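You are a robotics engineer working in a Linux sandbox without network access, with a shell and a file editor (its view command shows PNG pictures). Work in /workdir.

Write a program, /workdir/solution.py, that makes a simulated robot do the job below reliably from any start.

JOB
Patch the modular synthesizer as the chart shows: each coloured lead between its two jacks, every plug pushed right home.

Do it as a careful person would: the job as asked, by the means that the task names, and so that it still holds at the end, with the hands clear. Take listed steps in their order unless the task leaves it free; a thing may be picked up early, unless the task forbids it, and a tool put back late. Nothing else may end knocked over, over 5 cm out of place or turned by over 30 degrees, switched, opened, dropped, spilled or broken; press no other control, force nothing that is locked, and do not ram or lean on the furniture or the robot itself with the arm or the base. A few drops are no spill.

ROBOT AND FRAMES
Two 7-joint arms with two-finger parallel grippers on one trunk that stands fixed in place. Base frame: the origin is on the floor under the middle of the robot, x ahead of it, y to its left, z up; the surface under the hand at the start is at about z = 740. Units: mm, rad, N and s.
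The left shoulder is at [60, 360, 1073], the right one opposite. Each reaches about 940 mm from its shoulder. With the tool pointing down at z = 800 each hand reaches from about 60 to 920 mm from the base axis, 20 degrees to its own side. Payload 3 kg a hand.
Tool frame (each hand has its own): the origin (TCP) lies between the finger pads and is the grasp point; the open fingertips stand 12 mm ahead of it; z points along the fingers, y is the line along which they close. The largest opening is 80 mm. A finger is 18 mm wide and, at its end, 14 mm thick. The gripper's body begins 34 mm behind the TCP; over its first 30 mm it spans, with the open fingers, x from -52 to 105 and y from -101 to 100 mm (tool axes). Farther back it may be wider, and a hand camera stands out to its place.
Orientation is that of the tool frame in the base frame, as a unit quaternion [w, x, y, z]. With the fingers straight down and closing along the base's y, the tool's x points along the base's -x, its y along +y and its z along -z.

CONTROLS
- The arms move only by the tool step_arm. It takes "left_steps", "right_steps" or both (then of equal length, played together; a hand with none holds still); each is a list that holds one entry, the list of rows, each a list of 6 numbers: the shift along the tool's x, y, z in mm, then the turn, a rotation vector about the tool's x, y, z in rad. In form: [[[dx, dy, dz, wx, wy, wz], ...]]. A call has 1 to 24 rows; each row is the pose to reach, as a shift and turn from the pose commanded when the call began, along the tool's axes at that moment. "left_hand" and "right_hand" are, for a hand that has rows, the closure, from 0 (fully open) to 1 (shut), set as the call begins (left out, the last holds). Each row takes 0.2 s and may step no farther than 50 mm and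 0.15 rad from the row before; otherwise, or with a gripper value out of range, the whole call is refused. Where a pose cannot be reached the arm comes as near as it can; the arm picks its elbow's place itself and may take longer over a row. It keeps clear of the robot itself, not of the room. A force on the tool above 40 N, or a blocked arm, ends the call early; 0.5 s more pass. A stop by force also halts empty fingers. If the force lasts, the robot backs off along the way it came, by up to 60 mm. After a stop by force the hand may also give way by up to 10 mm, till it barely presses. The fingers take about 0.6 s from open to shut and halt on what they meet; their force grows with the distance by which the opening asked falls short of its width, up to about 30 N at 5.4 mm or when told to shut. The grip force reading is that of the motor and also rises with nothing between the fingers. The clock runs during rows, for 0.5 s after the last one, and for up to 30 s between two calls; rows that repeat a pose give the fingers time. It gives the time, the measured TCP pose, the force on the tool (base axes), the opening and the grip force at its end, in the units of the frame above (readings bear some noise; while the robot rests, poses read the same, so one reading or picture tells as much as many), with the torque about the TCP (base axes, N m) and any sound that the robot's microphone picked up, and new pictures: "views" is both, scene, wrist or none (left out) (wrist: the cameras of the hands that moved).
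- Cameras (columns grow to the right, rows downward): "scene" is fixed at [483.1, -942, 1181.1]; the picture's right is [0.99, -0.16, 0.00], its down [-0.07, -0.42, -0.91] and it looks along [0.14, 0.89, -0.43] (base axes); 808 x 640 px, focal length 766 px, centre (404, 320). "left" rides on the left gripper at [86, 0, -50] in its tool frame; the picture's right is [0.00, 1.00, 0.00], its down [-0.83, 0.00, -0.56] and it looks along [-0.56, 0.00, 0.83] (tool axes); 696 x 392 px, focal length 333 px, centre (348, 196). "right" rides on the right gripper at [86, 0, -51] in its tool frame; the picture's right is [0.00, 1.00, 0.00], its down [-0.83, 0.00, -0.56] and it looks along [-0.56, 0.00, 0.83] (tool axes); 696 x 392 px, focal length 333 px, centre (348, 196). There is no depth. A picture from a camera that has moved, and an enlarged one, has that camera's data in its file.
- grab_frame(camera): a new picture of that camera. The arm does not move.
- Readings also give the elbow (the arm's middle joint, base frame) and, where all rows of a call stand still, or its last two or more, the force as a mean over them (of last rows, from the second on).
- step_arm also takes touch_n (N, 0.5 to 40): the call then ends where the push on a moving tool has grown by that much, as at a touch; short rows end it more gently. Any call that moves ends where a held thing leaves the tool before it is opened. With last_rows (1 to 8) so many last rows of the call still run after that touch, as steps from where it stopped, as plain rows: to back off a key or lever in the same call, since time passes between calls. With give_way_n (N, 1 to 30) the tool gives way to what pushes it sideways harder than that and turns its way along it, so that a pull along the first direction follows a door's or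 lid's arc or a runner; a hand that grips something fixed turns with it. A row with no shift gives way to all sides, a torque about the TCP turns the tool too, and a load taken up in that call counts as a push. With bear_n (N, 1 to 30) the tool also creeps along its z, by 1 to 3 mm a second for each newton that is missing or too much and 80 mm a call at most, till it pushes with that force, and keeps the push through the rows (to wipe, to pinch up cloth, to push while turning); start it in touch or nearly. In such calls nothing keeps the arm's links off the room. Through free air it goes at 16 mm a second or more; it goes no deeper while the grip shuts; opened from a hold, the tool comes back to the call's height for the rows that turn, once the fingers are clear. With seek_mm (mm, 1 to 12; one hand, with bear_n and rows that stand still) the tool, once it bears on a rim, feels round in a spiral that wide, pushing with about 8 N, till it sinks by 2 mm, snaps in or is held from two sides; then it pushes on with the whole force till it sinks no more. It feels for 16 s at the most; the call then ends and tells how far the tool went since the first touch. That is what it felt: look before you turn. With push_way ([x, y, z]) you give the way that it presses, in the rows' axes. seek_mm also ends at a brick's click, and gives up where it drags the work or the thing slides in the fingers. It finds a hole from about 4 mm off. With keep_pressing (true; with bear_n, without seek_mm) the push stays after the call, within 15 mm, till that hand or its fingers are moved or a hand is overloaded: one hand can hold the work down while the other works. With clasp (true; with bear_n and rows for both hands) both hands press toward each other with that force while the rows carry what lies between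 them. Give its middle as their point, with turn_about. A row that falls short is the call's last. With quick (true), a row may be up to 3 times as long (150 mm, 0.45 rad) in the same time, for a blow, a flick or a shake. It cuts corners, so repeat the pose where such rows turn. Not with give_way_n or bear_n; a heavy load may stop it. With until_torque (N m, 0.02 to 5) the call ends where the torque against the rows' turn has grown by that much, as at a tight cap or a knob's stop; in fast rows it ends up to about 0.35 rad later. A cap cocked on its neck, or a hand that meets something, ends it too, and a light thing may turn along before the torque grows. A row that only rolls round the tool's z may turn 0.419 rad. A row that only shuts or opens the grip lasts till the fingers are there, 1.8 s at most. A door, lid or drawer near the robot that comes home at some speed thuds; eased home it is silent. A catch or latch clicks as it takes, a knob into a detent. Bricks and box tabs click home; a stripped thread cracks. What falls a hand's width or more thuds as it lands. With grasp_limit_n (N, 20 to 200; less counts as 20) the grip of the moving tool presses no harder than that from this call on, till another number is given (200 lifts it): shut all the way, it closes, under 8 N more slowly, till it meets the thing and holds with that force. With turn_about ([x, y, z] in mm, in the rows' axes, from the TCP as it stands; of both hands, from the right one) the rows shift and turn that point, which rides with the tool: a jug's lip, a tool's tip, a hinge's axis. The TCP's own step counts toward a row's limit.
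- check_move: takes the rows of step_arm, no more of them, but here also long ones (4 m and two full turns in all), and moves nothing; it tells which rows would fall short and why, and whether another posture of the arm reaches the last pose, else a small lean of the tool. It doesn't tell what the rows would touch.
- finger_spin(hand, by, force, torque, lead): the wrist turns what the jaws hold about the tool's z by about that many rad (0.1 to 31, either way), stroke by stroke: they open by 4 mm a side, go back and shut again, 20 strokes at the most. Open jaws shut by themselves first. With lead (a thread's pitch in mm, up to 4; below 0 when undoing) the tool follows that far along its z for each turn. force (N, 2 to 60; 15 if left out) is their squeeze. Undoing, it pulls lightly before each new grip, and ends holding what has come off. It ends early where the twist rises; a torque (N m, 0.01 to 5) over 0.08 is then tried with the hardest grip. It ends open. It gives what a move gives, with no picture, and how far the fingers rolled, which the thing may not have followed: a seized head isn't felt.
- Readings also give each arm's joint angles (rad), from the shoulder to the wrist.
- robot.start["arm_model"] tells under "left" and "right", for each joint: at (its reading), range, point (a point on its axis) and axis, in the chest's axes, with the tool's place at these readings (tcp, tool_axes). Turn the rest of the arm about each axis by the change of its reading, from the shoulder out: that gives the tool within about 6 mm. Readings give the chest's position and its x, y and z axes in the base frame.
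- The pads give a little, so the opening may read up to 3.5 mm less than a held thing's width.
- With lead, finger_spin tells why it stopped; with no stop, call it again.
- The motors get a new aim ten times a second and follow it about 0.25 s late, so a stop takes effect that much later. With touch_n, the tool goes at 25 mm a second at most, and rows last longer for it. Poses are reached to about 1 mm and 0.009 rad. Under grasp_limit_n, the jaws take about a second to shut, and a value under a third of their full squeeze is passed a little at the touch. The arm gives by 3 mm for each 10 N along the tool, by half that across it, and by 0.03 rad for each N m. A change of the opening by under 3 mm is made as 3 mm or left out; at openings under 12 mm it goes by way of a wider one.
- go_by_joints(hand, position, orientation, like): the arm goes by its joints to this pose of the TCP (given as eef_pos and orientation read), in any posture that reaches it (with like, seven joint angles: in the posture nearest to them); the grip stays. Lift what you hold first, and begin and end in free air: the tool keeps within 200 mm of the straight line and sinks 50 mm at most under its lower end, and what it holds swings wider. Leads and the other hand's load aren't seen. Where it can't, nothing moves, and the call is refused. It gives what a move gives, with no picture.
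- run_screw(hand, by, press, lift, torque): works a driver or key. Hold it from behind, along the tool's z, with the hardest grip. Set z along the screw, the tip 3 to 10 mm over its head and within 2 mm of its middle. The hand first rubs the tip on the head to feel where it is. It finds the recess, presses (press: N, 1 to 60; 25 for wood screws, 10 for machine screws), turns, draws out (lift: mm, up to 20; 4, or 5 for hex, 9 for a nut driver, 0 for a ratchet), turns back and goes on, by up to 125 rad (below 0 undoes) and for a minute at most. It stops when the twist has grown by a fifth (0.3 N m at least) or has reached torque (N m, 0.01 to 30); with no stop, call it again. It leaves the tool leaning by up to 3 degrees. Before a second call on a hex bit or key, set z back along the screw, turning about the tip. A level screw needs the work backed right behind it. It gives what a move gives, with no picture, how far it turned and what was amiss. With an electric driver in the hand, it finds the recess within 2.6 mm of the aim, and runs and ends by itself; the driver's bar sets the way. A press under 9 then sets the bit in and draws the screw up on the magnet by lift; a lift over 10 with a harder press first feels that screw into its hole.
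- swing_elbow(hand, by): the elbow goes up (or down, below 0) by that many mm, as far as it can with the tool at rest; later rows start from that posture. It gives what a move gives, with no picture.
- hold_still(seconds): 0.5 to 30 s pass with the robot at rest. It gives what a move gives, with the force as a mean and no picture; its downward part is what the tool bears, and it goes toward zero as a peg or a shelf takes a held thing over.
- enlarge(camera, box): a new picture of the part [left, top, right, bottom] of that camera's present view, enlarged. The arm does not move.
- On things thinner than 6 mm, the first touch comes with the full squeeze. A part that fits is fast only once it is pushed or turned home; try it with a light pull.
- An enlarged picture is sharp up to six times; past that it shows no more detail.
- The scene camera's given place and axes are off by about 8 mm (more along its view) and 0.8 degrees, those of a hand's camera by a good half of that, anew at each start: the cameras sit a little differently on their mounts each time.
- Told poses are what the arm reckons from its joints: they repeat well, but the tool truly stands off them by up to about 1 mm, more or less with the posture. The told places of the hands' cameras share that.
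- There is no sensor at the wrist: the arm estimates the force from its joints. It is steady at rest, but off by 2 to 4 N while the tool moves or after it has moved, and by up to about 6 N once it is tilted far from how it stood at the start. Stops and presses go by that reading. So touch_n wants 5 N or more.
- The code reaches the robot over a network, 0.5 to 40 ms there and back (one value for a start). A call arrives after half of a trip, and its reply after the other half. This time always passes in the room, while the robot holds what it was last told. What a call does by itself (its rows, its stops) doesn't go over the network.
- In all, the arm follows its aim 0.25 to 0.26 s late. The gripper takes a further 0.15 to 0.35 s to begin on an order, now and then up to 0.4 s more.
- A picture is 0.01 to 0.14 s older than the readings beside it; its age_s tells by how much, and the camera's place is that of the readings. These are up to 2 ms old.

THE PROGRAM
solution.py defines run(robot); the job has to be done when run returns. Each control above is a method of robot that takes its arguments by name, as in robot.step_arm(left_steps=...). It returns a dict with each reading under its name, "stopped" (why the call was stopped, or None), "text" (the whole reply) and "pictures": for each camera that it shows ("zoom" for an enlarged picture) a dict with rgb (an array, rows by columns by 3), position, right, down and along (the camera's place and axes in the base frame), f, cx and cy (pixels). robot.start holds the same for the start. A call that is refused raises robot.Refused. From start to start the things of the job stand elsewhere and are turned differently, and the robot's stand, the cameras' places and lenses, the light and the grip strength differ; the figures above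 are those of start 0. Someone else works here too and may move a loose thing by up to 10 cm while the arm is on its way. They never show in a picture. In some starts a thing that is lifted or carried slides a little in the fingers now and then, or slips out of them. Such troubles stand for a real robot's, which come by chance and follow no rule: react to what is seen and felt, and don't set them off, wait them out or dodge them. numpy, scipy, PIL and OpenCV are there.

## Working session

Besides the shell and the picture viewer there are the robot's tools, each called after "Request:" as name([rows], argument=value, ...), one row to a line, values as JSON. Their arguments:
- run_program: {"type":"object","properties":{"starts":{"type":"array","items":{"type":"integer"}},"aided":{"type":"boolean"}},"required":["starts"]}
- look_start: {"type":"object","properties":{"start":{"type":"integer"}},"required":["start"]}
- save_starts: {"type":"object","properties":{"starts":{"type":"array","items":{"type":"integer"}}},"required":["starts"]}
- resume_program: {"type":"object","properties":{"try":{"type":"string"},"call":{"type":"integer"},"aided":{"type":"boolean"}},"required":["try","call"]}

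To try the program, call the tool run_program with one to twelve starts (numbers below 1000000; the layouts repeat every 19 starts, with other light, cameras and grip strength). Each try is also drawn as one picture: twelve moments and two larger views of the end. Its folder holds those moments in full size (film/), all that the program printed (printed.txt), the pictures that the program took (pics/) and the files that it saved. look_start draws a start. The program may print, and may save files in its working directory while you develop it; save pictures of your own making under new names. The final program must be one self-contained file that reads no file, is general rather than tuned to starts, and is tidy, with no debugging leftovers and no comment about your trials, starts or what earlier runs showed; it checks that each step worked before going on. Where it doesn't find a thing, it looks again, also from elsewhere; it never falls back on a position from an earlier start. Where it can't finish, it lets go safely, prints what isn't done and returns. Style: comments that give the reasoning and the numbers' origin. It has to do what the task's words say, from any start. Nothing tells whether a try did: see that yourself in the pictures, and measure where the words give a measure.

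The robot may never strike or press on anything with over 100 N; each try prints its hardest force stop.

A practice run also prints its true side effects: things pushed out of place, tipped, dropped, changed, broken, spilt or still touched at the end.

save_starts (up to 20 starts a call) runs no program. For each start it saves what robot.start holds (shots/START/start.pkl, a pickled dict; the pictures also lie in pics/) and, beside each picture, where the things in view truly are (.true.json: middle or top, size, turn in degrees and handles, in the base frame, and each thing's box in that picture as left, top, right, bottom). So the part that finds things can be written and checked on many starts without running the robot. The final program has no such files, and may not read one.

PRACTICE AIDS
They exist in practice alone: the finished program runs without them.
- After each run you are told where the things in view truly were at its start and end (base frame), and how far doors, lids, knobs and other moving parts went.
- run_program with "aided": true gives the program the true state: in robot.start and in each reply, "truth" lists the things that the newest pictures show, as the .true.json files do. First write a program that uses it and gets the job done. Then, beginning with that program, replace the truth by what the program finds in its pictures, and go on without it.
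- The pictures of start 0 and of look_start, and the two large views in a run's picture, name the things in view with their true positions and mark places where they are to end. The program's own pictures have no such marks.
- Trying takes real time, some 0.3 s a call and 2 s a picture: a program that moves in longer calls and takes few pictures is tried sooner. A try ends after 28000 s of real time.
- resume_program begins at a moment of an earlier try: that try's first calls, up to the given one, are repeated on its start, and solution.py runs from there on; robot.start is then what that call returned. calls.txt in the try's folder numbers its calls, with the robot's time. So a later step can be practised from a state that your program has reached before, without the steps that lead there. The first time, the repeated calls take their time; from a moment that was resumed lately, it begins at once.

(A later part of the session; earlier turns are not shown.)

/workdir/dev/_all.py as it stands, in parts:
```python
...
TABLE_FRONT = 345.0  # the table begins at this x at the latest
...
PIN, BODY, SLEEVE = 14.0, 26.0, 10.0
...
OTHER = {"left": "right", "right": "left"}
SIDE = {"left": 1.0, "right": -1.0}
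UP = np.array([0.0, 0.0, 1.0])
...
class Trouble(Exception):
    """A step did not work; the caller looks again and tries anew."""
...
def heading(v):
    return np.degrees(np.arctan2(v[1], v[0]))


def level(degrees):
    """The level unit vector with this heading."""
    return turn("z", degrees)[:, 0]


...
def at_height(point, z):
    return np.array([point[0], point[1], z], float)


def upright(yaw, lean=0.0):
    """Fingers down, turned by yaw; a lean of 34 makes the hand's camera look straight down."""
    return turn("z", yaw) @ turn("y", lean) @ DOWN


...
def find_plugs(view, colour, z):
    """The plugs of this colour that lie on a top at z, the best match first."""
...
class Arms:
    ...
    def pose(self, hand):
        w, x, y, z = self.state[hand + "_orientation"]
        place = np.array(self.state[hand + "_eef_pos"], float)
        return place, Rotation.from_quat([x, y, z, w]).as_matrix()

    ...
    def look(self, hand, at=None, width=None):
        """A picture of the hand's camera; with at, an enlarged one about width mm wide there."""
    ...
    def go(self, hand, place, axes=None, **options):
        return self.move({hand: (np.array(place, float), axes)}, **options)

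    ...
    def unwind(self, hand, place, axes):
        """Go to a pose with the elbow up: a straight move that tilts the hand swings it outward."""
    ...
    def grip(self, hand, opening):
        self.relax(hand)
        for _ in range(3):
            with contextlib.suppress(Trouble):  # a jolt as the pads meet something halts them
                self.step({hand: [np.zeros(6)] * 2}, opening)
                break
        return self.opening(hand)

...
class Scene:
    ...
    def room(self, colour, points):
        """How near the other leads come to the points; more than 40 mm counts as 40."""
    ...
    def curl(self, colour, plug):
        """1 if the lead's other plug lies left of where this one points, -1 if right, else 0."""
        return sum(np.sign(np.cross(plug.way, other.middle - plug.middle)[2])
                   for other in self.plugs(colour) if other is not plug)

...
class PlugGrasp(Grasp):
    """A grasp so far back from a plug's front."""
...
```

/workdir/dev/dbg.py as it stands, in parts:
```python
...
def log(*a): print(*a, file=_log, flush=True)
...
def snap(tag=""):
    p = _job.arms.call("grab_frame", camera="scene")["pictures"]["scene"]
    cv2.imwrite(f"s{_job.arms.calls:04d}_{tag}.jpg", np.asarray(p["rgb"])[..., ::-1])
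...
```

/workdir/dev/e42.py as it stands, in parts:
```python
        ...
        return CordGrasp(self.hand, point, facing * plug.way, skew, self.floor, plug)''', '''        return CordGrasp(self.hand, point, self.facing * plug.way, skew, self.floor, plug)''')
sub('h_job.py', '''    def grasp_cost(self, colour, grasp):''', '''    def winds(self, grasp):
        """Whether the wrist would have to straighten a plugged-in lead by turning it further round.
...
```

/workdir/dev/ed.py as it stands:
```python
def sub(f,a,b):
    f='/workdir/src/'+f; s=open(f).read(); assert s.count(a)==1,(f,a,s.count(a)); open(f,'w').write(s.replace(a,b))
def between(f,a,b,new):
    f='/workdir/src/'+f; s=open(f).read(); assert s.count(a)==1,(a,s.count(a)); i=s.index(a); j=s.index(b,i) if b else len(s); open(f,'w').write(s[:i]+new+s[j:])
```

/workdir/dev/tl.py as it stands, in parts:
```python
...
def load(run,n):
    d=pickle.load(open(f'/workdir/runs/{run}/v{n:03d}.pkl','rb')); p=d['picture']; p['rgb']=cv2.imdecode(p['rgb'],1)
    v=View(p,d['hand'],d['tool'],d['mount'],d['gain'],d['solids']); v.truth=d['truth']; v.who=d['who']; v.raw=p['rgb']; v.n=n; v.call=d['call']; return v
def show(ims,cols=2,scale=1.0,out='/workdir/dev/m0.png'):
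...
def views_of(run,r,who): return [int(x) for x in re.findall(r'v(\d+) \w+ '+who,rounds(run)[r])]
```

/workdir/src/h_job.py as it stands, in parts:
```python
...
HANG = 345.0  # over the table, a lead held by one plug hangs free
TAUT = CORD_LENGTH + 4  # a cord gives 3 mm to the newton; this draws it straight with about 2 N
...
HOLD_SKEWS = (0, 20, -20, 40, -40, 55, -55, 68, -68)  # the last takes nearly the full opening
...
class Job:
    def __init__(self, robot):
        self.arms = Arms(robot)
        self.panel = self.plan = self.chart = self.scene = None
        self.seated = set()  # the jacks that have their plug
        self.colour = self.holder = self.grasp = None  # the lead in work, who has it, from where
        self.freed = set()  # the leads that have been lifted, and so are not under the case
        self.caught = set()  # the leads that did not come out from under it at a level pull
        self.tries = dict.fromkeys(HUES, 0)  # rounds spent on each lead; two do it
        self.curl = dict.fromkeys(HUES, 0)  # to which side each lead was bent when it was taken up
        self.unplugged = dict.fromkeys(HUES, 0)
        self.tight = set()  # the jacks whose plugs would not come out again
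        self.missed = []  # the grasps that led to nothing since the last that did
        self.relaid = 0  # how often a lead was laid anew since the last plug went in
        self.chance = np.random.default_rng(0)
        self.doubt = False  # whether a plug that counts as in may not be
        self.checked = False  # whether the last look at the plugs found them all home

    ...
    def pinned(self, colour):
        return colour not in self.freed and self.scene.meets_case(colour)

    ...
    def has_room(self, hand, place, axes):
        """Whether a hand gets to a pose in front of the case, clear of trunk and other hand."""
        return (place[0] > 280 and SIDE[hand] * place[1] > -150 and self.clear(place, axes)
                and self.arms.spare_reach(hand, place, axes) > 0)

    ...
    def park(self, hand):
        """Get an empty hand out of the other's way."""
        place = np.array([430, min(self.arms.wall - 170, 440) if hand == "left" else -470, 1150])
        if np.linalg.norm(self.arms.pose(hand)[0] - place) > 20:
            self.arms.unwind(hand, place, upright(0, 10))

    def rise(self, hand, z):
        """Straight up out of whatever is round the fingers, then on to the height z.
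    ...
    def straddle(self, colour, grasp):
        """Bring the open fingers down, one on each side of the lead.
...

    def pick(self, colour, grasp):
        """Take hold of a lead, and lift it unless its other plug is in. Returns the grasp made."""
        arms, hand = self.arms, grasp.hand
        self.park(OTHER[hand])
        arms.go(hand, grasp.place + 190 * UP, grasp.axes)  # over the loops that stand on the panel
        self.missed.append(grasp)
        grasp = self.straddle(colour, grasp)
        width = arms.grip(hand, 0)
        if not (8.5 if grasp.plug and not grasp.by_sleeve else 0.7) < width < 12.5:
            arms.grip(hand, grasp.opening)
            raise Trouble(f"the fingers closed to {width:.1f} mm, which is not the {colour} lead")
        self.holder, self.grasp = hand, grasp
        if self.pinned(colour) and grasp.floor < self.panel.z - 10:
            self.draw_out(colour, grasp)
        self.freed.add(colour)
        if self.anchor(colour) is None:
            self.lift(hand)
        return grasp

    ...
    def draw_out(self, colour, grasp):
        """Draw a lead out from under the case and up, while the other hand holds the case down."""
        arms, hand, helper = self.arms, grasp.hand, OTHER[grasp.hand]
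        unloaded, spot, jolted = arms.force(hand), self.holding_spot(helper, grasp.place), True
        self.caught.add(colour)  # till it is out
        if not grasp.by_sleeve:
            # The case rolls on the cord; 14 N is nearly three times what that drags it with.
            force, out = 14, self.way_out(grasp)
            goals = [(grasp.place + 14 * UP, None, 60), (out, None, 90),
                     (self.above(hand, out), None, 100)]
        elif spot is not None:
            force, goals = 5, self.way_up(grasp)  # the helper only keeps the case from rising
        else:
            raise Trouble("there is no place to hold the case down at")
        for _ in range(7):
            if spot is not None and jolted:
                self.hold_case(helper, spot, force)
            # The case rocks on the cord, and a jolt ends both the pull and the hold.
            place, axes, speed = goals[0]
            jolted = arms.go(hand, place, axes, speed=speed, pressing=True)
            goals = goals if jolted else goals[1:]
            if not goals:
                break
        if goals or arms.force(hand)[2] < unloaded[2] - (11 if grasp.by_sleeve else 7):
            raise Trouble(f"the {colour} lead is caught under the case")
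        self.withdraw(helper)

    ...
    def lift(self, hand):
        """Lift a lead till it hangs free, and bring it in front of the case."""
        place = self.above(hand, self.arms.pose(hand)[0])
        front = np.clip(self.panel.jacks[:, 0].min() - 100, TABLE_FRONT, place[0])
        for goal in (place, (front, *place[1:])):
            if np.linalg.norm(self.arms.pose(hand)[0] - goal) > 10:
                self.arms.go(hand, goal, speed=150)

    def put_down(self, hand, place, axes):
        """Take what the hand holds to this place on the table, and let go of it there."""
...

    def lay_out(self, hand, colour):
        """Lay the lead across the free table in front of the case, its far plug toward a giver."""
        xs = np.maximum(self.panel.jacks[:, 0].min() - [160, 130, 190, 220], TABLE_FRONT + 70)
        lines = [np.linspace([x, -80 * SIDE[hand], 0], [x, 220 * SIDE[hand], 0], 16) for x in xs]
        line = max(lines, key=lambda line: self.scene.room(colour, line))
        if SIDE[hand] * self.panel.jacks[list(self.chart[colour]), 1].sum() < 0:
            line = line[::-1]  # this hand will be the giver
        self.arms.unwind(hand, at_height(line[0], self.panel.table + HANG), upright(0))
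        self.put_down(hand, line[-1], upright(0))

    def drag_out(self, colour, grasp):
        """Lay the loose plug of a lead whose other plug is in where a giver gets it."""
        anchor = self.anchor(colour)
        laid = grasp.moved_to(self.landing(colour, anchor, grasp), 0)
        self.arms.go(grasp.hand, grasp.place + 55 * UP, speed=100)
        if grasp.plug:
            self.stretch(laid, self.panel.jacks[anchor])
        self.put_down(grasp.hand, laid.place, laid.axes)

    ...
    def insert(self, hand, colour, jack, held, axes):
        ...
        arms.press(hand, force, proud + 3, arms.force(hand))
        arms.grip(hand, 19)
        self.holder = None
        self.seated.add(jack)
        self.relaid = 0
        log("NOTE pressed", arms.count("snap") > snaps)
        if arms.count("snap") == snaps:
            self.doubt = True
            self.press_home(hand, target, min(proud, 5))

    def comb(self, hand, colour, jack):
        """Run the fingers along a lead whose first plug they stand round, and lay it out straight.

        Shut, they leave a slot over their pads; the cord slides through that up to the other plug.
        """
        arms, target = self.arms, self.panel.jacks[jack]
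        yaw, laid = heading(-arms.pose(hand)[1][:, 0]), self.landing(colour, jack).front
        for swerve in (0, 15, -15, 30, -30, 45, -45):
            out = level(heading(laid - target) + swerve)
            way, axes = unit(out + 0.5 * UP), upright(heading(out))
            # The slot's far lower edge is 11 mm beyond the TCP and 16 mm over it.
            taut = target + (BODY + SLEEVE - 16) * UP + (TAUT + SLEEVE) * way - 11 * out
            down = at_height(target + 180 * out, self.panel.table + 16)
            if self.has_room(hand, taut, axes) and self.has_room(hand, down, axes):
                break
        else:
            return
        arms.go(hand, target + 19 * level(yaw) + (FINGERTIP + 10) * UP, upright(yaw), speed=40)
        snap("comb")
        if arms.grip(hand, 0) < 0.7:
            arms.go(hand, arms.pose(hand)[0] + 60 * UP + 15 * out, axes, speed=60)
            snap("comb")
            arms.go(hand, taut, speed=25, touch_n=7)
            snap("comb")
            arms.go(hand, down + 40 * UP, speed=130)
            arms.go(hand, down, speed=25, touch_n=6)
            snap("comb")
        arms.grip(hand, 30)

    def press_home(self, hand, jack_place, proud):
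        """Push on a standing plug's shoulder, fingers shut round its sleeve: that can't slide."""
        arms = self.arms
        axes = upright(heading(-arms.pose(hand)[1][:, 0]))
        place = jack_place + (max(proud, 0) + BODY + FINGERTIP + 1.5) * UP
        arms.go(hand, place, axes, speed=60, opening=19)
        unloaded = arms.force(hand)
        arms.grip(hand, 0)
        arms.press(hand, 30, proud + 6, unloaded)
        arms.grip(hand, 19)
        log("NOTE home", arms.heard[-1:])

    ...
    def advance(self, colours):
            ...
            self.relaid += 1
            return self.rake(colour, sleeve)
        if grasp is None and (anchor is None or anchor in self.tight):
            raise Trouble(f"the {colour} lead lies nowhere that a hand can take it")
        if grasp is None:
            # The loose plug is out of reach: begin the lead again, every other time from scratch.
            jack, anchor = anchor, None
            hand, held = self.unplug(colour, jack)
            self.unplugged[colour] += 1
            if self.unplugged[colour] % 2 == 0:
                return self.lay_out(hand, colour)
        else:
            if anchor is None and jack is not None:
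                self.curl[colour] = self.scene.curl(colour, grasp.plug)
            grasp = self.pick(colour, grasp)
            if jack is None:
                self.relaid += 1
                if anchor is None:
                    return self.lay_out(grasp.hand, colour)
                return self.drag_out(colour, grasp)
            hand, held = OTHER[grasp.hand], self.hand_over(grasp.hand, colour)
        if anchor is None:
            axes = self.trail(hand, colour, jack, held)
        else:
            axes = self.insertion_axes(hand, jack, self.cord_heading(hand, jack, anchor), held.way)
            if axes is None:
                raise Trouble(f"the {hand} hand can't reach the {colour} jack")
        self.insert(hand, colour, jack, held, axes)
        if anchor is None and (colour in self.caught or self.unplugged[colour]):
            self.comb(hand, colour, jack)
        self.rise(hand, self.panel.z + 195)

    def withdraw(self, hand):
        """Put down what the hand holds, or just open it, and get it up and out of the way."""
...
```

View /workdir/dev/m0.png

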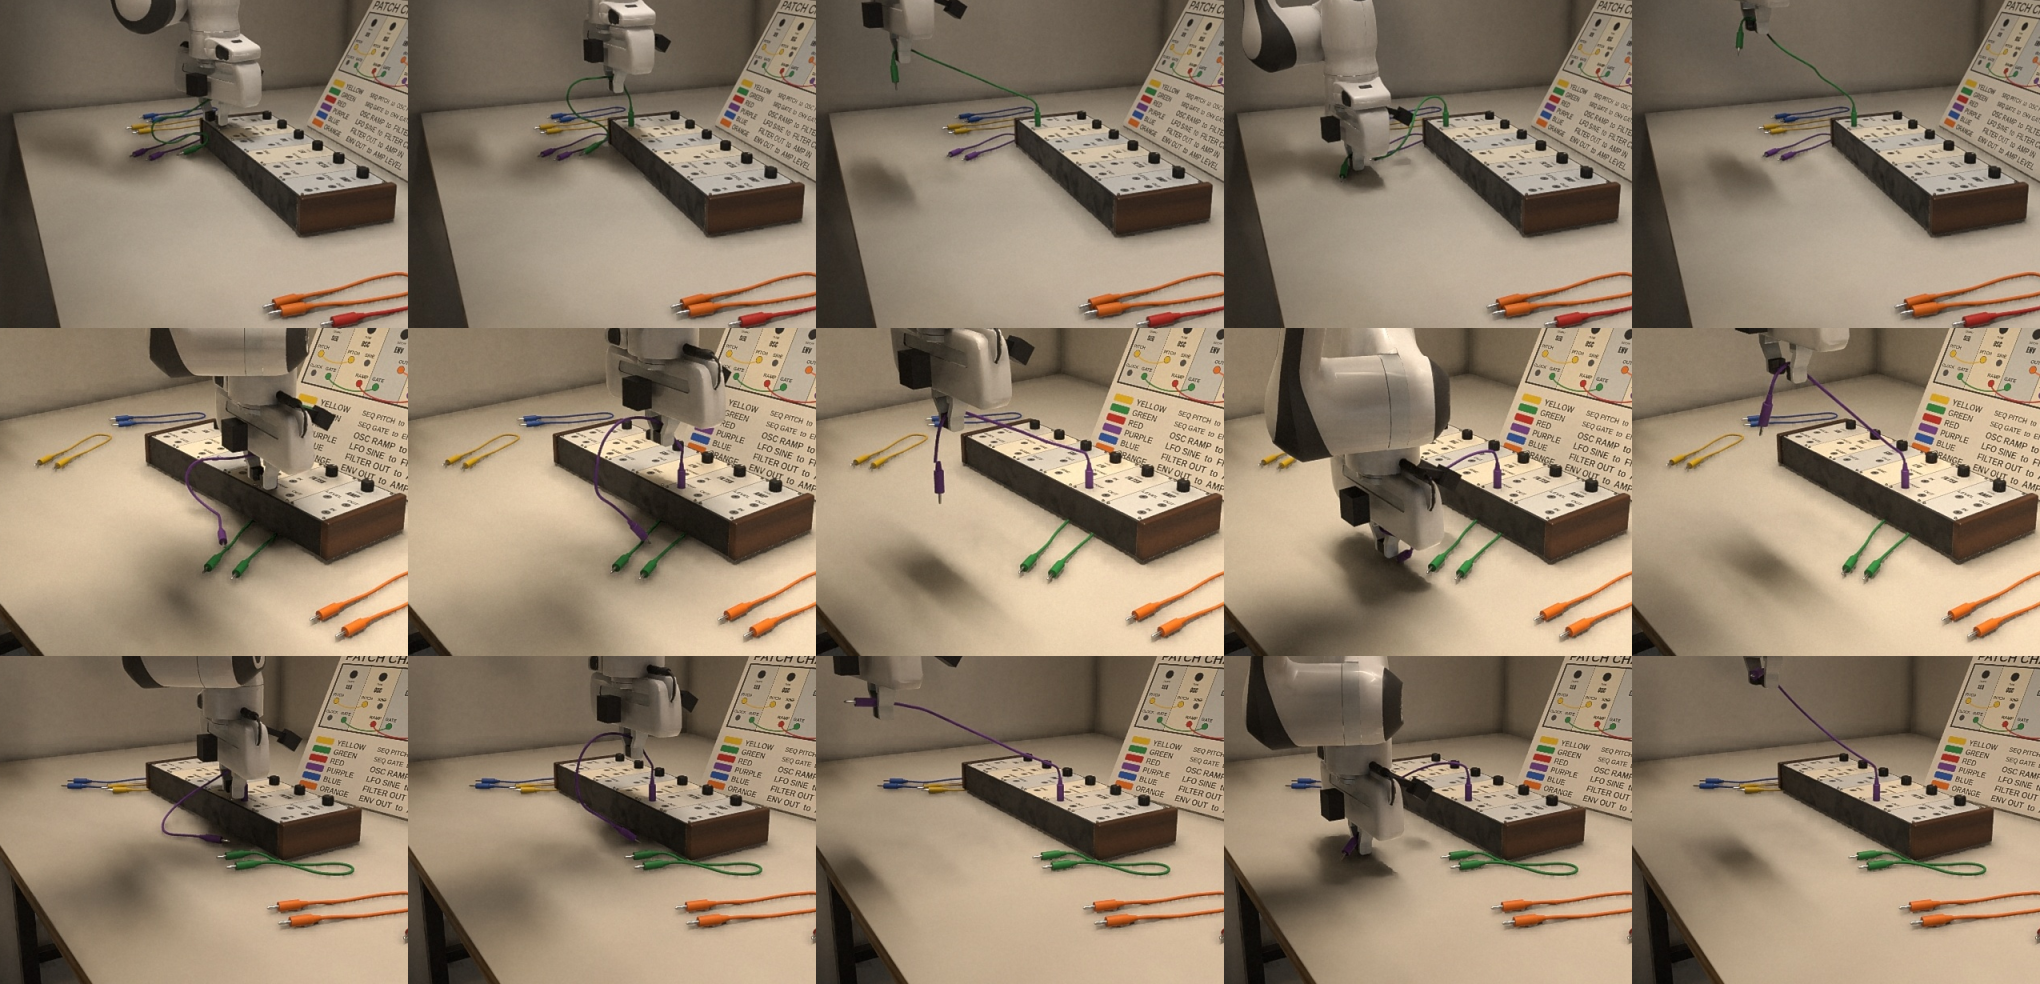

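```bash
cd /workdir/dev; python3 - <<'E'
from ed import *
between('h_job.py','    def comb(self, hand','    def press_home','')
sub('h_job.py','''            self.press_home(hand, target, min(proud, 5))

''','''            self.press_home(hand, target, min(proud, 5))
        self.rise(hand, self.panel.z + 195)

''')
sub('h_job.py','''        if anchor is None and (colour in self.caught or self.unplugged[colour]):
            self.comb(hand, colour, jack)
        self.rise(hand, self.panel.z + 195)
''','')
between('h_job.py','    def lay_out(self','    def drag_out','''    def free_line(self, hand, colour):
        """A line across the free table in front of the case; it ends on this hand's side."""
        xs = np.maximum(self.panel.jacks[:, 0].min() - [160, 130, 190, 220], TABLE_FRONT + 70)
        lines = [np.linspace([x, -80 * SIDE[hand], 0], [x, 220 * SIDE[hand], 0], 16) for x in xs]
        return max(lines, key=lambda line: self.scene.room(colour, line))

    def lay_out(self, hand, colour):
        """Lay a hanging lead out on the table, its far plug toward a giver."""
        line = self.free_line(hand, colour)
        if SIDE[hand] * self.panel.jacks[list(self.chart[colour]), 1].sum() < 0:
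            line = line[::-1]  # this hand will be the giver
        self.arms.unwind(hand, at_height(line[0], self.panel.table + HANG), upright(0))
        self.put_down(hand, line[-1], upright(0))

    def straighten(self, colour, grasp):
        """Lay a hanging lead's far plug down, and have the other hand pull the cord taut by it.

        A cord keeps the kinks it is given. With them, its second plug would land against the case.
        """
        arms, hand, helper, table = self.arms, grasp.hand, OTHER[grasp.hand], self.panel.table
        line, away = self.free_line(hand, colour), level(90 * SIDE[helper])
        arms.unwind(hand, at_height(line[0], table + HANG), upright(heading(away)))
        arms.go(hand, at_height(line[-1], table + 30), speed=130)
        snap("laid")
        try:
            arms.go(helper, at_height(line[0] + [40, 0, 0], table + 230), upright(0, 34), opening=0)
            holds = [PlugGrasp(helper, plug, BODY / 2, 1, skew, table) for skew in HOLD_SKEWS
                     for plug in find_plugs(arms.look(helper), colour, table)
                     if (plug.front - line[-1]) @ away > 170]
            holds = [hold for hold in holds if self.has_room(helper, hold.place, hold.axes)]
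            if not holds:
                raise Trouble(f"the far {colour} plug lies where it can't be taken")
            arms.go(helper, holds[0].place + 150 * UP, holds[0].axes)
            hold = self.take(colour, holds[0])
            span = TAUT + 2 * (BODY + SLEEVE) - grasp.back - hold.back
            taut = arms.pose(hand)[0] + span * away
            arms.go(helper, hold.place + 18 * UP, speed=60)
            arms.go(helper, taut - 70 * away, upright(heading(-away)), speed=100)
            arms.go(helper, taut, speed=25, touch_n=7)
            snap("taut")
            arms.go(helper, arms.pose(helper)[0] - 10 * away - 12 * UP, speed=40)
            self.kinked.discard(colour)
            self.curl[colour] = 0
        except Trouble as trouble:
            log("TROUBLE in straighten", trouble)
            print(f"Going on with a kinked cord, as {trouble}.")
        self.withdraw(helper)
        self.lift(hand)

''')
sub('h_job.py','''            holds = [PlugGrasp(helper, plug, BODY / 2, 1, skew, table) for skew in HOLD_SKEWS
                     for plug in find_plugs(arms.look(helper), colour, table)
                     if (plug.front - line[-1]) @ away > 170]
''','''            holds = [PlugGrasp(helper, plug, BODY / 2, 1, skew, table)
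                     for plug in find_plugs(arms.look(helper), colour, table) for skew in HOLD_SKEWS
                     if (plug.front - line[-1]) @ away > 170]
''')
between('h_job.py','    def pick(self','        if self.pinned(colour) and grasp.floor','''    def take(self, colour, grasp):
        """Shut the fingers on a lead that lies below the hand. Returns the grasp made."""
        grasp = self.straddle(colour, grasp)
        width = self.arms.grip(grasp.hand, 0)
        if not (8.5 if grasp.plug and not grasp.by_sleeve else 0.7) < width < 12.5:
            self.arms.grip(grasp.hand, grasp.opening)
            raise Trouble(f"the fingers closed to {width:.1f} mm, which is not the {colour} lead")
        return grasp

    def pick(self, colour, grasp):
        """Take hold of a lead, and lift it unless its other plug is in. Returns the grasp made."""
        arms, hand = self.arms, grasp.hand
        self.park(OTHER[hand])
        arms.go(hand, grasp.place + 190 * UP, grasp.axes)  # over the loops that stand on the panel
        self.missed.append(grasp)
        grasp = self.take(colour, grasp)
        self.holder, self.grasp = hand, grasp
''')
sub('h_job.py','''        self.caught.add(colour)  # till it is out
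''','''        self.caught.add(colour)  # till it is out
        self.kinked.add(colour)  # its bend rolls up tight under the case's weight
''')
sub('h_job.py','''        self.tries = dict''','''        self.kinked = set()  # the leads that are to be straightened before they are plugged in
        self.tries = dict''')
sub('h_job.py','''            self.unplugged[colour] += 1
''','''            self.unplugged[colour] += 1
            self.kinked.add(colour)
''')
sub('h_job.py','''                return self.drag_out(colour, grasp)
''','''                return self.drag_out(colour, grasp)
            if anchor is None and colour in self.kinked:
                self.straighten(colour, grasp)
''')
E
grep -n "def in_work_area" -A8 ../src/c_panel.py; ./build.sh dbg x10
```

```text
32:    def in_work_area(self, points):
33-        """Which points are over the table, but not behind the case, where the chart stands."""
34-        local = self.local(points)
35-        behind = (local[..., 0] > CASE_X[1] + 20) & (np.abs(local[..., 1]) < CASE_Y + 20)
36-        return ~behind & (np.abs(points[..., 0] - 600) < 400) & (np.abs(points[..., 1]) < 570)
37-
38-
39-def find_rings(view, z, x_range, y_range):
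40-    """The places on the plane z that are dark in a ring and brighter all round it."""
2100 solution.py
```

Request:
run_program(starts=[32,37,57,45])

```text
start 32: the program ran to its end; ended at 275 s after 160 calls; force stops 0; side effects: none; picture: runs/042_start32/film.png
truly, at the start (base frame, mm): blue patch lead middle [647.0, 487.0, 743.0]; blue plug middle [546.0, 480.0, 746.0], turned 105.0 degrees; blue plug middle [556.0, 444.0, 746.0], turned 105.0 degrees; yellow patch lead middle [603.0, 399.0, 743.0]; yellow plug middle [503.0, 403.0, 746.0], turned 98.0 degrees; yellow plug middle [508.0, 366.0, 746.0], turned 98.0 degrees; purple patch lead middle [556.0, 274.0, 743.0]; purple plug middle [466.0, 231.0, 746.0], turned 126.0 degrees; purple plug middle [489.0, 201.0, 746.0], turned 126.0 degrees; green patch lead middle [579.0, -188.0, 743.0]; green plug middle [522.0, -129.0, 746.0], turned 113.0 degrees; green plug middle [537.0, -164.0, 746.0], turned 113.0 degrees; orange patch lead middle [602.0, -316.0, 743.0]; orange plug middle [521.0, -257.0, 746.0], turned 65.0 degrees; orange plug middle [505.0, -292.0, 746.0], turned 65.0 degrees; red patch lead middle [630.0, -397.0, 743.0]
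truly, at the end (base frame, mm): blue patch lead middle [647.0, 487.0, 743.0]; blue plug middle [546.0, 480.0, 746.0], turned 105.0 degrees; blue plug middle [556.0, 444.0, 746.0], turned 105.0 degrees; yellow patch lead middle [603.0, 399.0, 743.0]; yellow plug middle [503.0, 403.0, 746.0], turned 98.0 degrees; yellow plug middle [508.0, 366.0, 746.0], turned 98.0 degrees; purple patch lead middle [501.0, 283.0, 743.0]; purple plug middle [427.0, 224.0, 746.0], turned 140.0 degrees; purple plug middle [432.0, 211.0, 746.0], turned 128.0 degrees; green patch lead middle [529.0, 220.0, 791.0]; green plug middle [616.0, 189.0, 803.0], turned -60.0 degrees; green plug middle [449.0, 187.0, 746.0], turned -121.0 degrees; orange patch lead middle [590.0, -328.0, 743.0]; orange plug middle [491.0, -320.0, 746.0], turned 93.0 degrees; orange plug middle [493.0, -333.0, 746.0], turned 84.0 degrees; red patch lead middle [630.0, -397.0, 743.0]
truly, parts that move: amplifier gain knob turns from 0 (shut) to 270 (open) degrees: 135 at the start, 135 to 135 on the way, 135 at the end; modulator rate knob turns from 0 (shut) to 270 (open) degrees: 135 at the start, 135 to 135 on the way, 135 at the end; sequencer tempo knob turns from 0 (shut) to 270 (open) degrees: 135 at the start, 135 to 135 on the way, 135 at the end
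Going on with a kinked cord, as the far green plug lies where it can't be taken.
Trying anew, as the green lead is not where it was.
Trying anew, as the green lead is not where it was.
seated 1

start 37: the program ran to its end; ended at 291 s after 172 calls; force stops 0; side effects: none; picture: runs/042_start37/film.png
truly, at the start (base frame, mm): blue patch lead middle [741.0, 386.0, 743.0]; blue plug middle [655.0, 438.0, 746.0], turned 69.0 degrees; blue plug middle [642.0, 403.0, 746.0], turned 69.0 degrees; yellow patch lead middle [532.0, 341.0, 743.0]; yellow plug middle [436.0, 311.0, 746.0], turned 118.0 degrees; yellow plug middle [454.0, 277.0, 746.0], turned 118.0 degrees; purple patch lead middle [587.0, 101.0, 743.0]; purple plug middle [513.0, 168.0, 746.0], turned 59.0 degrees; purple plug middle [493.0, 136.0, 746.0], turned 59.0 degrees; green patch lead middle [548.0, -124.0, 743.0]; green plug middle [452.0, -154.0, 746.0], turned 119.0 degrees; green plug middle [470.0, -187.0, 746.0], turned 119.0 degrees; orange patch lead middle [586.0, -335.0, 743.0]; orange plug middle [488.0, -318.0, 746.0], turned 90.0 degrees; orange plug middle [488.0, -356.0, 746.0], turned 90.0 degrees; red patch lead middle [669.0, -417.0, 743.0]
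truly, at the end (base frame, mm): blue patch lead middle [741.0, 386.0, 743.0]; blue plug middle [655.0, 438.0, 746.0], turned 69.0 degrees; blue plug middle [642.0, 403.0, 746.0], turned 69.0 degrees; yellow patch lead middle [532.0, 341.0, 743.0]; yellow plug middle [436.0, 311.0, 746.0], turned 118.0 degrees; yellow plug middle [454.0, 277.0, 746.0], turned 118.0 degrees; purple patch lead middle [578.0, -68.0, 810.0]; purple plug middle [594.0, -36.0, 804.0], turned 108.0 degrees; purple plug middle [594.0, -104.0, 804.0], turned -94.0 degrees; green patch lead middle [548.0, -124.0, 743.0]; green plug middle [452.0, -154.0, 746.0], turned 119.0 degrees; green plug middle [470.0, -187.0, 746.0], turned 119.0 degrees; orange patch lead middle [586.0, -335.0, 743.0]; orange plug middle [488.0, -318.0, 746.0], turned 90.0 degrees; orange plug middle [488.0, -356.0, 746.0], turned 90.0 degrees; red patch lead middle [669.0, -417.0, 743.0]
truly, parts that move: filter peak knob turns from 0 (shut) to 270 (open) degrees: 135 at the start, 135 to 135 on the way, 135 at the end; envelope decay knob turns from 0 (shut) to 270 (open) degrees: 135 at the start, 135 to 135 on the way, 135 at the end; modulator rate knob turns from 0 (shut) to 270 (open) degrees: 135 at the start, 135 to 135 on the way, 135 at the end
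seated 2

start 57: the program ran to its end; ended at 380 s after 221 calls; force stops 1, the hardest at 40 N; side effects: none; picture: runs/042_start57/film.png
truly, at the start (base frame, mm): blue patch lead middle [555.0, 276.0, 743.0]; blue plug middle [475.0, 323.0, 746.0], turned 56.0 degrees; blue plug middle [453.0, 292.0, 746.0], turned 56.0 degrees; yellow patch lead middle [615.0, 225.0, 743.0]; yellow plug middle [517.0, 248.0, 746.0], turned 88.0 degrees; yellow plug middle [516.0, 210.0, 746.0], turned 88.0 degrees; purple patch lead middle [606.0, 121.0, 743.0]; purple plug middle [515.0, 162.0, 746.0], turned 76.0 degrees; purple plug middle [506.0, 125.0, 746.0], turned 76.0 degrees; green patch lead middle [605.0, -246.0, 743.0]; green plug middle [536.0, -174.0, 746.0], turned 81.0 degrees; green plug middle [530.0, -212.0, 746.0], turned 81.0 degrees; orange patch lead middle [600.0, -383.0, 743.0]; orange plug middle [510.0, -340.0, 746.0], turned 75.0 degrees; orange plug middle [500.0, -376.0, 746.0], turned 75.0 degrees; red patch lead middle [693.0, -442.0, 743.0]
truly, at the end (base frame, mm): blue patch lead middle [555.0, 276.0, 743.0]; blue plug middle [475.0, 323.0, 746.0], turned 56.0 degrees; blue plug middle [453.0, 292.0, 746.0], turned 56.0 degrees; yellow patch lead middle [615.0, 225.0, 742.0]; yellow plug middle [517.0, 248.0, 746.0], turned 88.0 degrees; yellow plug middle [516.0, 211.0, 747.0], turned 88.0 degrees; purple patch lead middle [575.0, -57.0, 811.0]; purple plug middle [604.0, -20.0, 804.0], turned -93.0 degrees; purple plug middle [606.0, -89.0, 803.0], turned -78.0 degrees; green patch lead middle [605.0, -246.0, 743.0]; green plug middle [536.0, -175.0, 746.0], turned 80.0 degrees; green plug middle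 [530.0, -212.0, 746.0], turned 81.0 degrees; orange patch lead middle [600.0, -383.0, 743.0]; orange plug middle [510.0, -340.0, 746.0], turned 75.0 degrees; orange plug middle [500.0, -376.0, 746.0], turned 75.0 degrees; red patch lead middle [693.0, -442.0, 743.0]
Trying anew, as the fingers closed to 0.0 mm, which is not the purple lead.
seated 2

start 45: the program ran to its end; ended at 297 s after 166 calls; force stops 0; side effects: none; picture: runs/042_start45/film.png
truly, at the start (base frame, mm): blue patch lead middle [705.0, 454.0, 743.0]; blue plug middle [608.0, 479.0, 746.0], turned 86.0 degrees; blue plug middle [605.0, 441.0, 746.0], turned 86.0 degrees; yellow patch lead middle [567.0, 364.0, 743.0]; yellow plug middle [484.0, 419.0, 746.0], turned 67.0 degrees; yellow plug middle [469.0, 384.0, 746.0], turned 67.0 degrees; purple patch lead middle [656.0, 278.0, 743.0]; purple plug middle [568.0, 326.0, 746.0], turned 72.0 degrees; purple plug middle [556.0, 290.0, 746.0], turned 72.0 degrees; green patch lead middle [586.0, -122.0, 743.0]; green plug middle [487.0, -137.0, 746.0], turned 109.0 degrees; green plug middle [500.0, -173.0, 746.0], turned 109.0 degrees; orange patch lead middle [568.0, -339.0, 743.0]; orange plug middle [489.0, -277.0, 746.0], turned 62.0 degrees; orange plug middle [472.0, -311.0, 746.0], turned 62.0 degrees; red patch lead middle [755.0, -337.0, 743.0]
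truly, at the end (base frame, mm): blue patch lead middle [705.0, 454.0, 743.0]; blue plug middle [608.0, 479.0, 746.0], turned 86.0 degrees; blue plug middle [605.0, 441.0, 746.0], turned 86.0 degrees; yellow patch lead middle [567.0, 364.0, 743.0]; yellow plug middle [484.0, 419.0, 746.0], turned 67.0 degrees; yellow plug middle [469.0, 384.0, 746.0], turned 67.0 degrees; purple patch lead middle [656.0, 278.0, 743.0]; purple plug middle [568.0, 326.0, 746.0], turned 72.0 degrees; purple plug middle [556.0, 290.0, 746.0], turned 72.0 degrees; green patch lead middle [585.0, 131.0, 830.0]; green plug middle [620.0, 187.0, 804.0], turned -103.0 degrees; green plug middle [621.0, 85.0, 804.0], turned 75.0 degrees; orange plug middle [481.0, -289.0, 746.0], turned 61.0 degrees; orange plug middle [471.0, -311.0, 746.0], turned 58.0 degrees; red patch lead middle [755.0, -337.0, 743.0]; red plug middle [688.0, -411.0, 746.0], turned 127.0 degrees
truly, parts that move: amplifier gain knob turns from 0 (shut) to 270 (open) degrees: 135 at the start, 135 to 135 on the way, 135 at the end; oscillator tune knob turns from 0 (shut) to 270 (open) degrees: 135 at the start, 135 to 135 on the way, 135 at the end; filter peak knob turns from 0 (shut) to 270 (open) degrees: 135 at the start, 135 to 135 on the way, 135 at the end; modulator rate knob turns from 0 (shut) to 270 (open) degrees: 135 at the start, 135 to 135 on the way, 135 at the end; sequencer tempo knob turns from 0 (shut) to 270 (open) degrees: 135 at the start, 135 to 135 on the way, 135 at the end
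seated 2
```

```bash
cd /workdir/dev; cp -r ../src src_042; ALL=1 python3 sum.py 042_start32 042_start37 042_start45 042_start57 | cut -c1-200; for s in 37 57 45; do echo == $s; grep -E " straighten |hooked" ../runs/042_start$s/log.txt | head -12 | cut -c1-130; done; python3 - <<'E'
from tl import *
ims=[]
for s in (32,37,57,45):
    run=f'042_start{s}'
    ims+=[load(run,views_of(run,1,'straighten')[0])]
    fs=sorted(glob.glob(f'/workdir/runs/{run}/s*_laid.jpg')+glob.glob(f'/workdir/runs/{run}/s*_taut.jpg'))
    ims+=[cv2.imread(f)[200:592,0:696,::-1] for f in (fs+fs)[:2]]
    ims+=[load(run,views_of(run,2,'survey')[0 if s in (32,45) else 1])]
show(ims,4,0.7)
E
```

```text
#### 042_start32
r1 c25 green a- j1 R 511 -132 745 -156 0 plug PIN !! in straighten far green plug lies where it can't be taken [in F 6.06] {pressed False} {home ['heard: snap']}
r2 c116 green a1 j- L 514 245 742 153 -20 cord  !! green lead is not where it was
r3 c131 green a1 j- L 538 228 745 157 0 plug  !! green lead is not where it was
r4 c145 green a1 j6 - 
END seated [1] real 638 s
#### 042_start37
r1 c25 purple a- j11 L 482 144 746 149 0 plug PIN [in F 5.99] ok
r2 c118 purple a11 j8 L 390 -84 746 -162 0 plug  {refused} [in F 5.85] ok
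END seated [8, 11] real 701 s
#### 042_start45
r1 c25 green a- j1 R 476 -139 746 -161 0 plug PIN [in T 0.21] ok
r2 c115 green a1 j6 L 409 210 746 154 0 plug  [in F 2.89] ok
END seated [1, 6] real 755 s
#### 042_start57
r1 c25 purple a- j11 L 494 128 745 166 0 plug PIN [in T 0.6] ok
r2 c124 purple a11 j- R 527 -86 742 -104 -68 cord  !! fingers closed to 0.0 mm, which is not purple lead
r3 c146 purple a11 j- L 499 -58 742 118 40 cord 
r4 c168 purple a11 j8 L 385 -80 745 -165 0 plug  {refused} [in F 6.56] ok
END seated [8, 11] real 894 s
== 37
    c57 t=94.8 straighten L p=[435.5 218.2 770.4] F=[ 0.7  0.2 -1.6] op=10.2 q=[ 0.2  0.3  0.1  2.7 -0.2  0.1 -1. ] ey=314   
    c59 t=98.0 straighten R p=[474.1 -79.1 972.4] F=[0.1 0.7 1.5] op=0.0 q=[-0.1  0.4  0.7  1.9  0.1  1.4  0.5] ey=-333 {'right_ha
    v023 right straighten f=333
    c61 t=101.3 straighten R p=[424.6   0.  903.8] F=[-0.4  0.5 -0.6] op=0.0 q=[-0.   0.2  0.8  2.3 -0.3  0.6  0.1] ey=-304   
    c72 t=115.2 straighten R p=[424.   -1.9 771.2] F=[-0.4 -0.1  0.8] op=10.2 q=[ 0.2  0.6  0.5  2.3 -0.7  0.4  0.4] ey=-274   
    c73 t=117.5 straighten R p=[436.3 -69.5 770.7] F=[-0.4  1.2  0.1] op=10.2 q=[-0.1  0.5  0.6  2.4 -0.8  0.4 -0.3] ey=-326   
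    c74 t=121.4 straighten R p=[ 434.8 -140.3  770.6] F=[-0.7  1.9  0. ] op=10.2 q=[-0.2  0.5  0.6  2.5 -0.9  0.3 -0.4] ey=-357 {'
    c76 t=122.7 straighten R p=[ 434.4 -130.8  758.5] F=[0.9 0.  0.3] op=10.2 q=[-0.1  0.5  0.5  2.5 -0.9  0.3 -0.4] ey=-350   
== 57
    c64 t=101.4 straighten L p=[442.6 220.2 768.9] F=[-2.  -1.5  0.1] op=10.1 q=[ 0.3  0.3  0.   2.7 -0.1  0.1 -1.2] ey=302   
    c66 t=104.6 straighten R p=[482.  -79.3 970.6] F=[-0.4  0.6 -0.6] op=0.0 q=[-0.1  0.4  0.7  1.9  0.1  1.4  0.5] ey=-333 {'righ
    v023 right straighten f=333
    c68 t=108.3 straighten R p=[479.5 -80.4 936.8] F=[ 0.  -0.3 -0.3] op=0.0 q=[-0.3  0.3  0.9  2.2 -0.1  1.  -0.7] ey=-341   
    c69 t=111.5 straighten R p=[475.5 -80.4 902.7] F=[-0.4  0.8  0.1] op=0.0 q=[-0.5  0.3  1.   2.4 -0.4  0.7 -1.7] ey=-352   
    c80 t=125.9 straighten R p=[476.1 -79.1 770.4] F=[-0.7  0.3 -0.4] op=10.1 q=[-0.1  0.6  0.6  2.3 -0.8  0.5 -1.4] ey=-346   
    c81 t=128.6 straighten R p=[442.7 -69.3 769.1] F=[-0.7 -0.2 -0.2] op=10.5 q=[ 0.1  0.5  0.5  2.4 -0.6  0.4 -0.5] ey=-304   
    c82 t=132.6 straighten R p=[ 442.5 -140.   769. ] F=[-0.7  1.7 -1.2] op=10.1 q=[-0.   0.4  0.4  2.5 -0.7  0.3 -0.6] ey=-332 {'
    c84 t=133.9 straighten R p=[ 442.6 -129.8  756.6] F=[-0.5  0.6 -0.8] op=10.1 q=[ 0.   0.5  0.4  2.5 -0.7  0.3 -0.5] ey=-324   
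== 45
    c57 t=94.8 straighten R p=[ 462.2 -220.4  770.6] F=[-0.5 -2.3 -1.9] op=10.1 q=[ 0.3  0.4  0.1  2.6 -0.1  0.2 -1.2] ey=-308   
    c59 t=98.0 straighten L p=[502.3  79.  971.8] F=[-2.5 -0.4 -0.8] op=0.0 q=[-0.1  0.4  0.7  1.8  0.   1.5  0.6] ey=333 {'left_h
    v023 left straighten f=333
    c61 t=101.4 straighten L p=[448.3  11.4 903.5] F=[-1.5 -0.1 -0.4] op=0.0 q=[-0.   0.3  0.8  2.3 -0.3  0.7 -0. ] ey=309   
    c72 t=115.5 straighten L p=[449.3  12.  771.5] F=[-1.5 -0.2 -0.9] op=10.3 q=[ 0.2  0.6  0.5  2.2 -0.7  0.4  0.2] ey=283   
    c73 t=117.4 straighten L p=[462.2  68.9 770.9] F=[-0.3 -0.5 -1.6] op=10.3 q=[-0.1  0.6  0.6  2.3 -0.8  0.4 -0.4] ey=327   
    c74 t=121.3 straighten L p=[461.9 138.5 771.1] F=[-1.6 -0.8 -0.1] op=10.3 q=[-0.2  0.5  0.6  2.4 -0.8  0.4 -0.5] ey=360 {'touc
    c76 t=122.7 straighten L p=[462.  129.5 759.4] F=[-1.  -1.4  0. ] op=10.3 q=[-0.2  0.5  0.5  2.4 -0.8  0.4 -0.4] ey=353   
```

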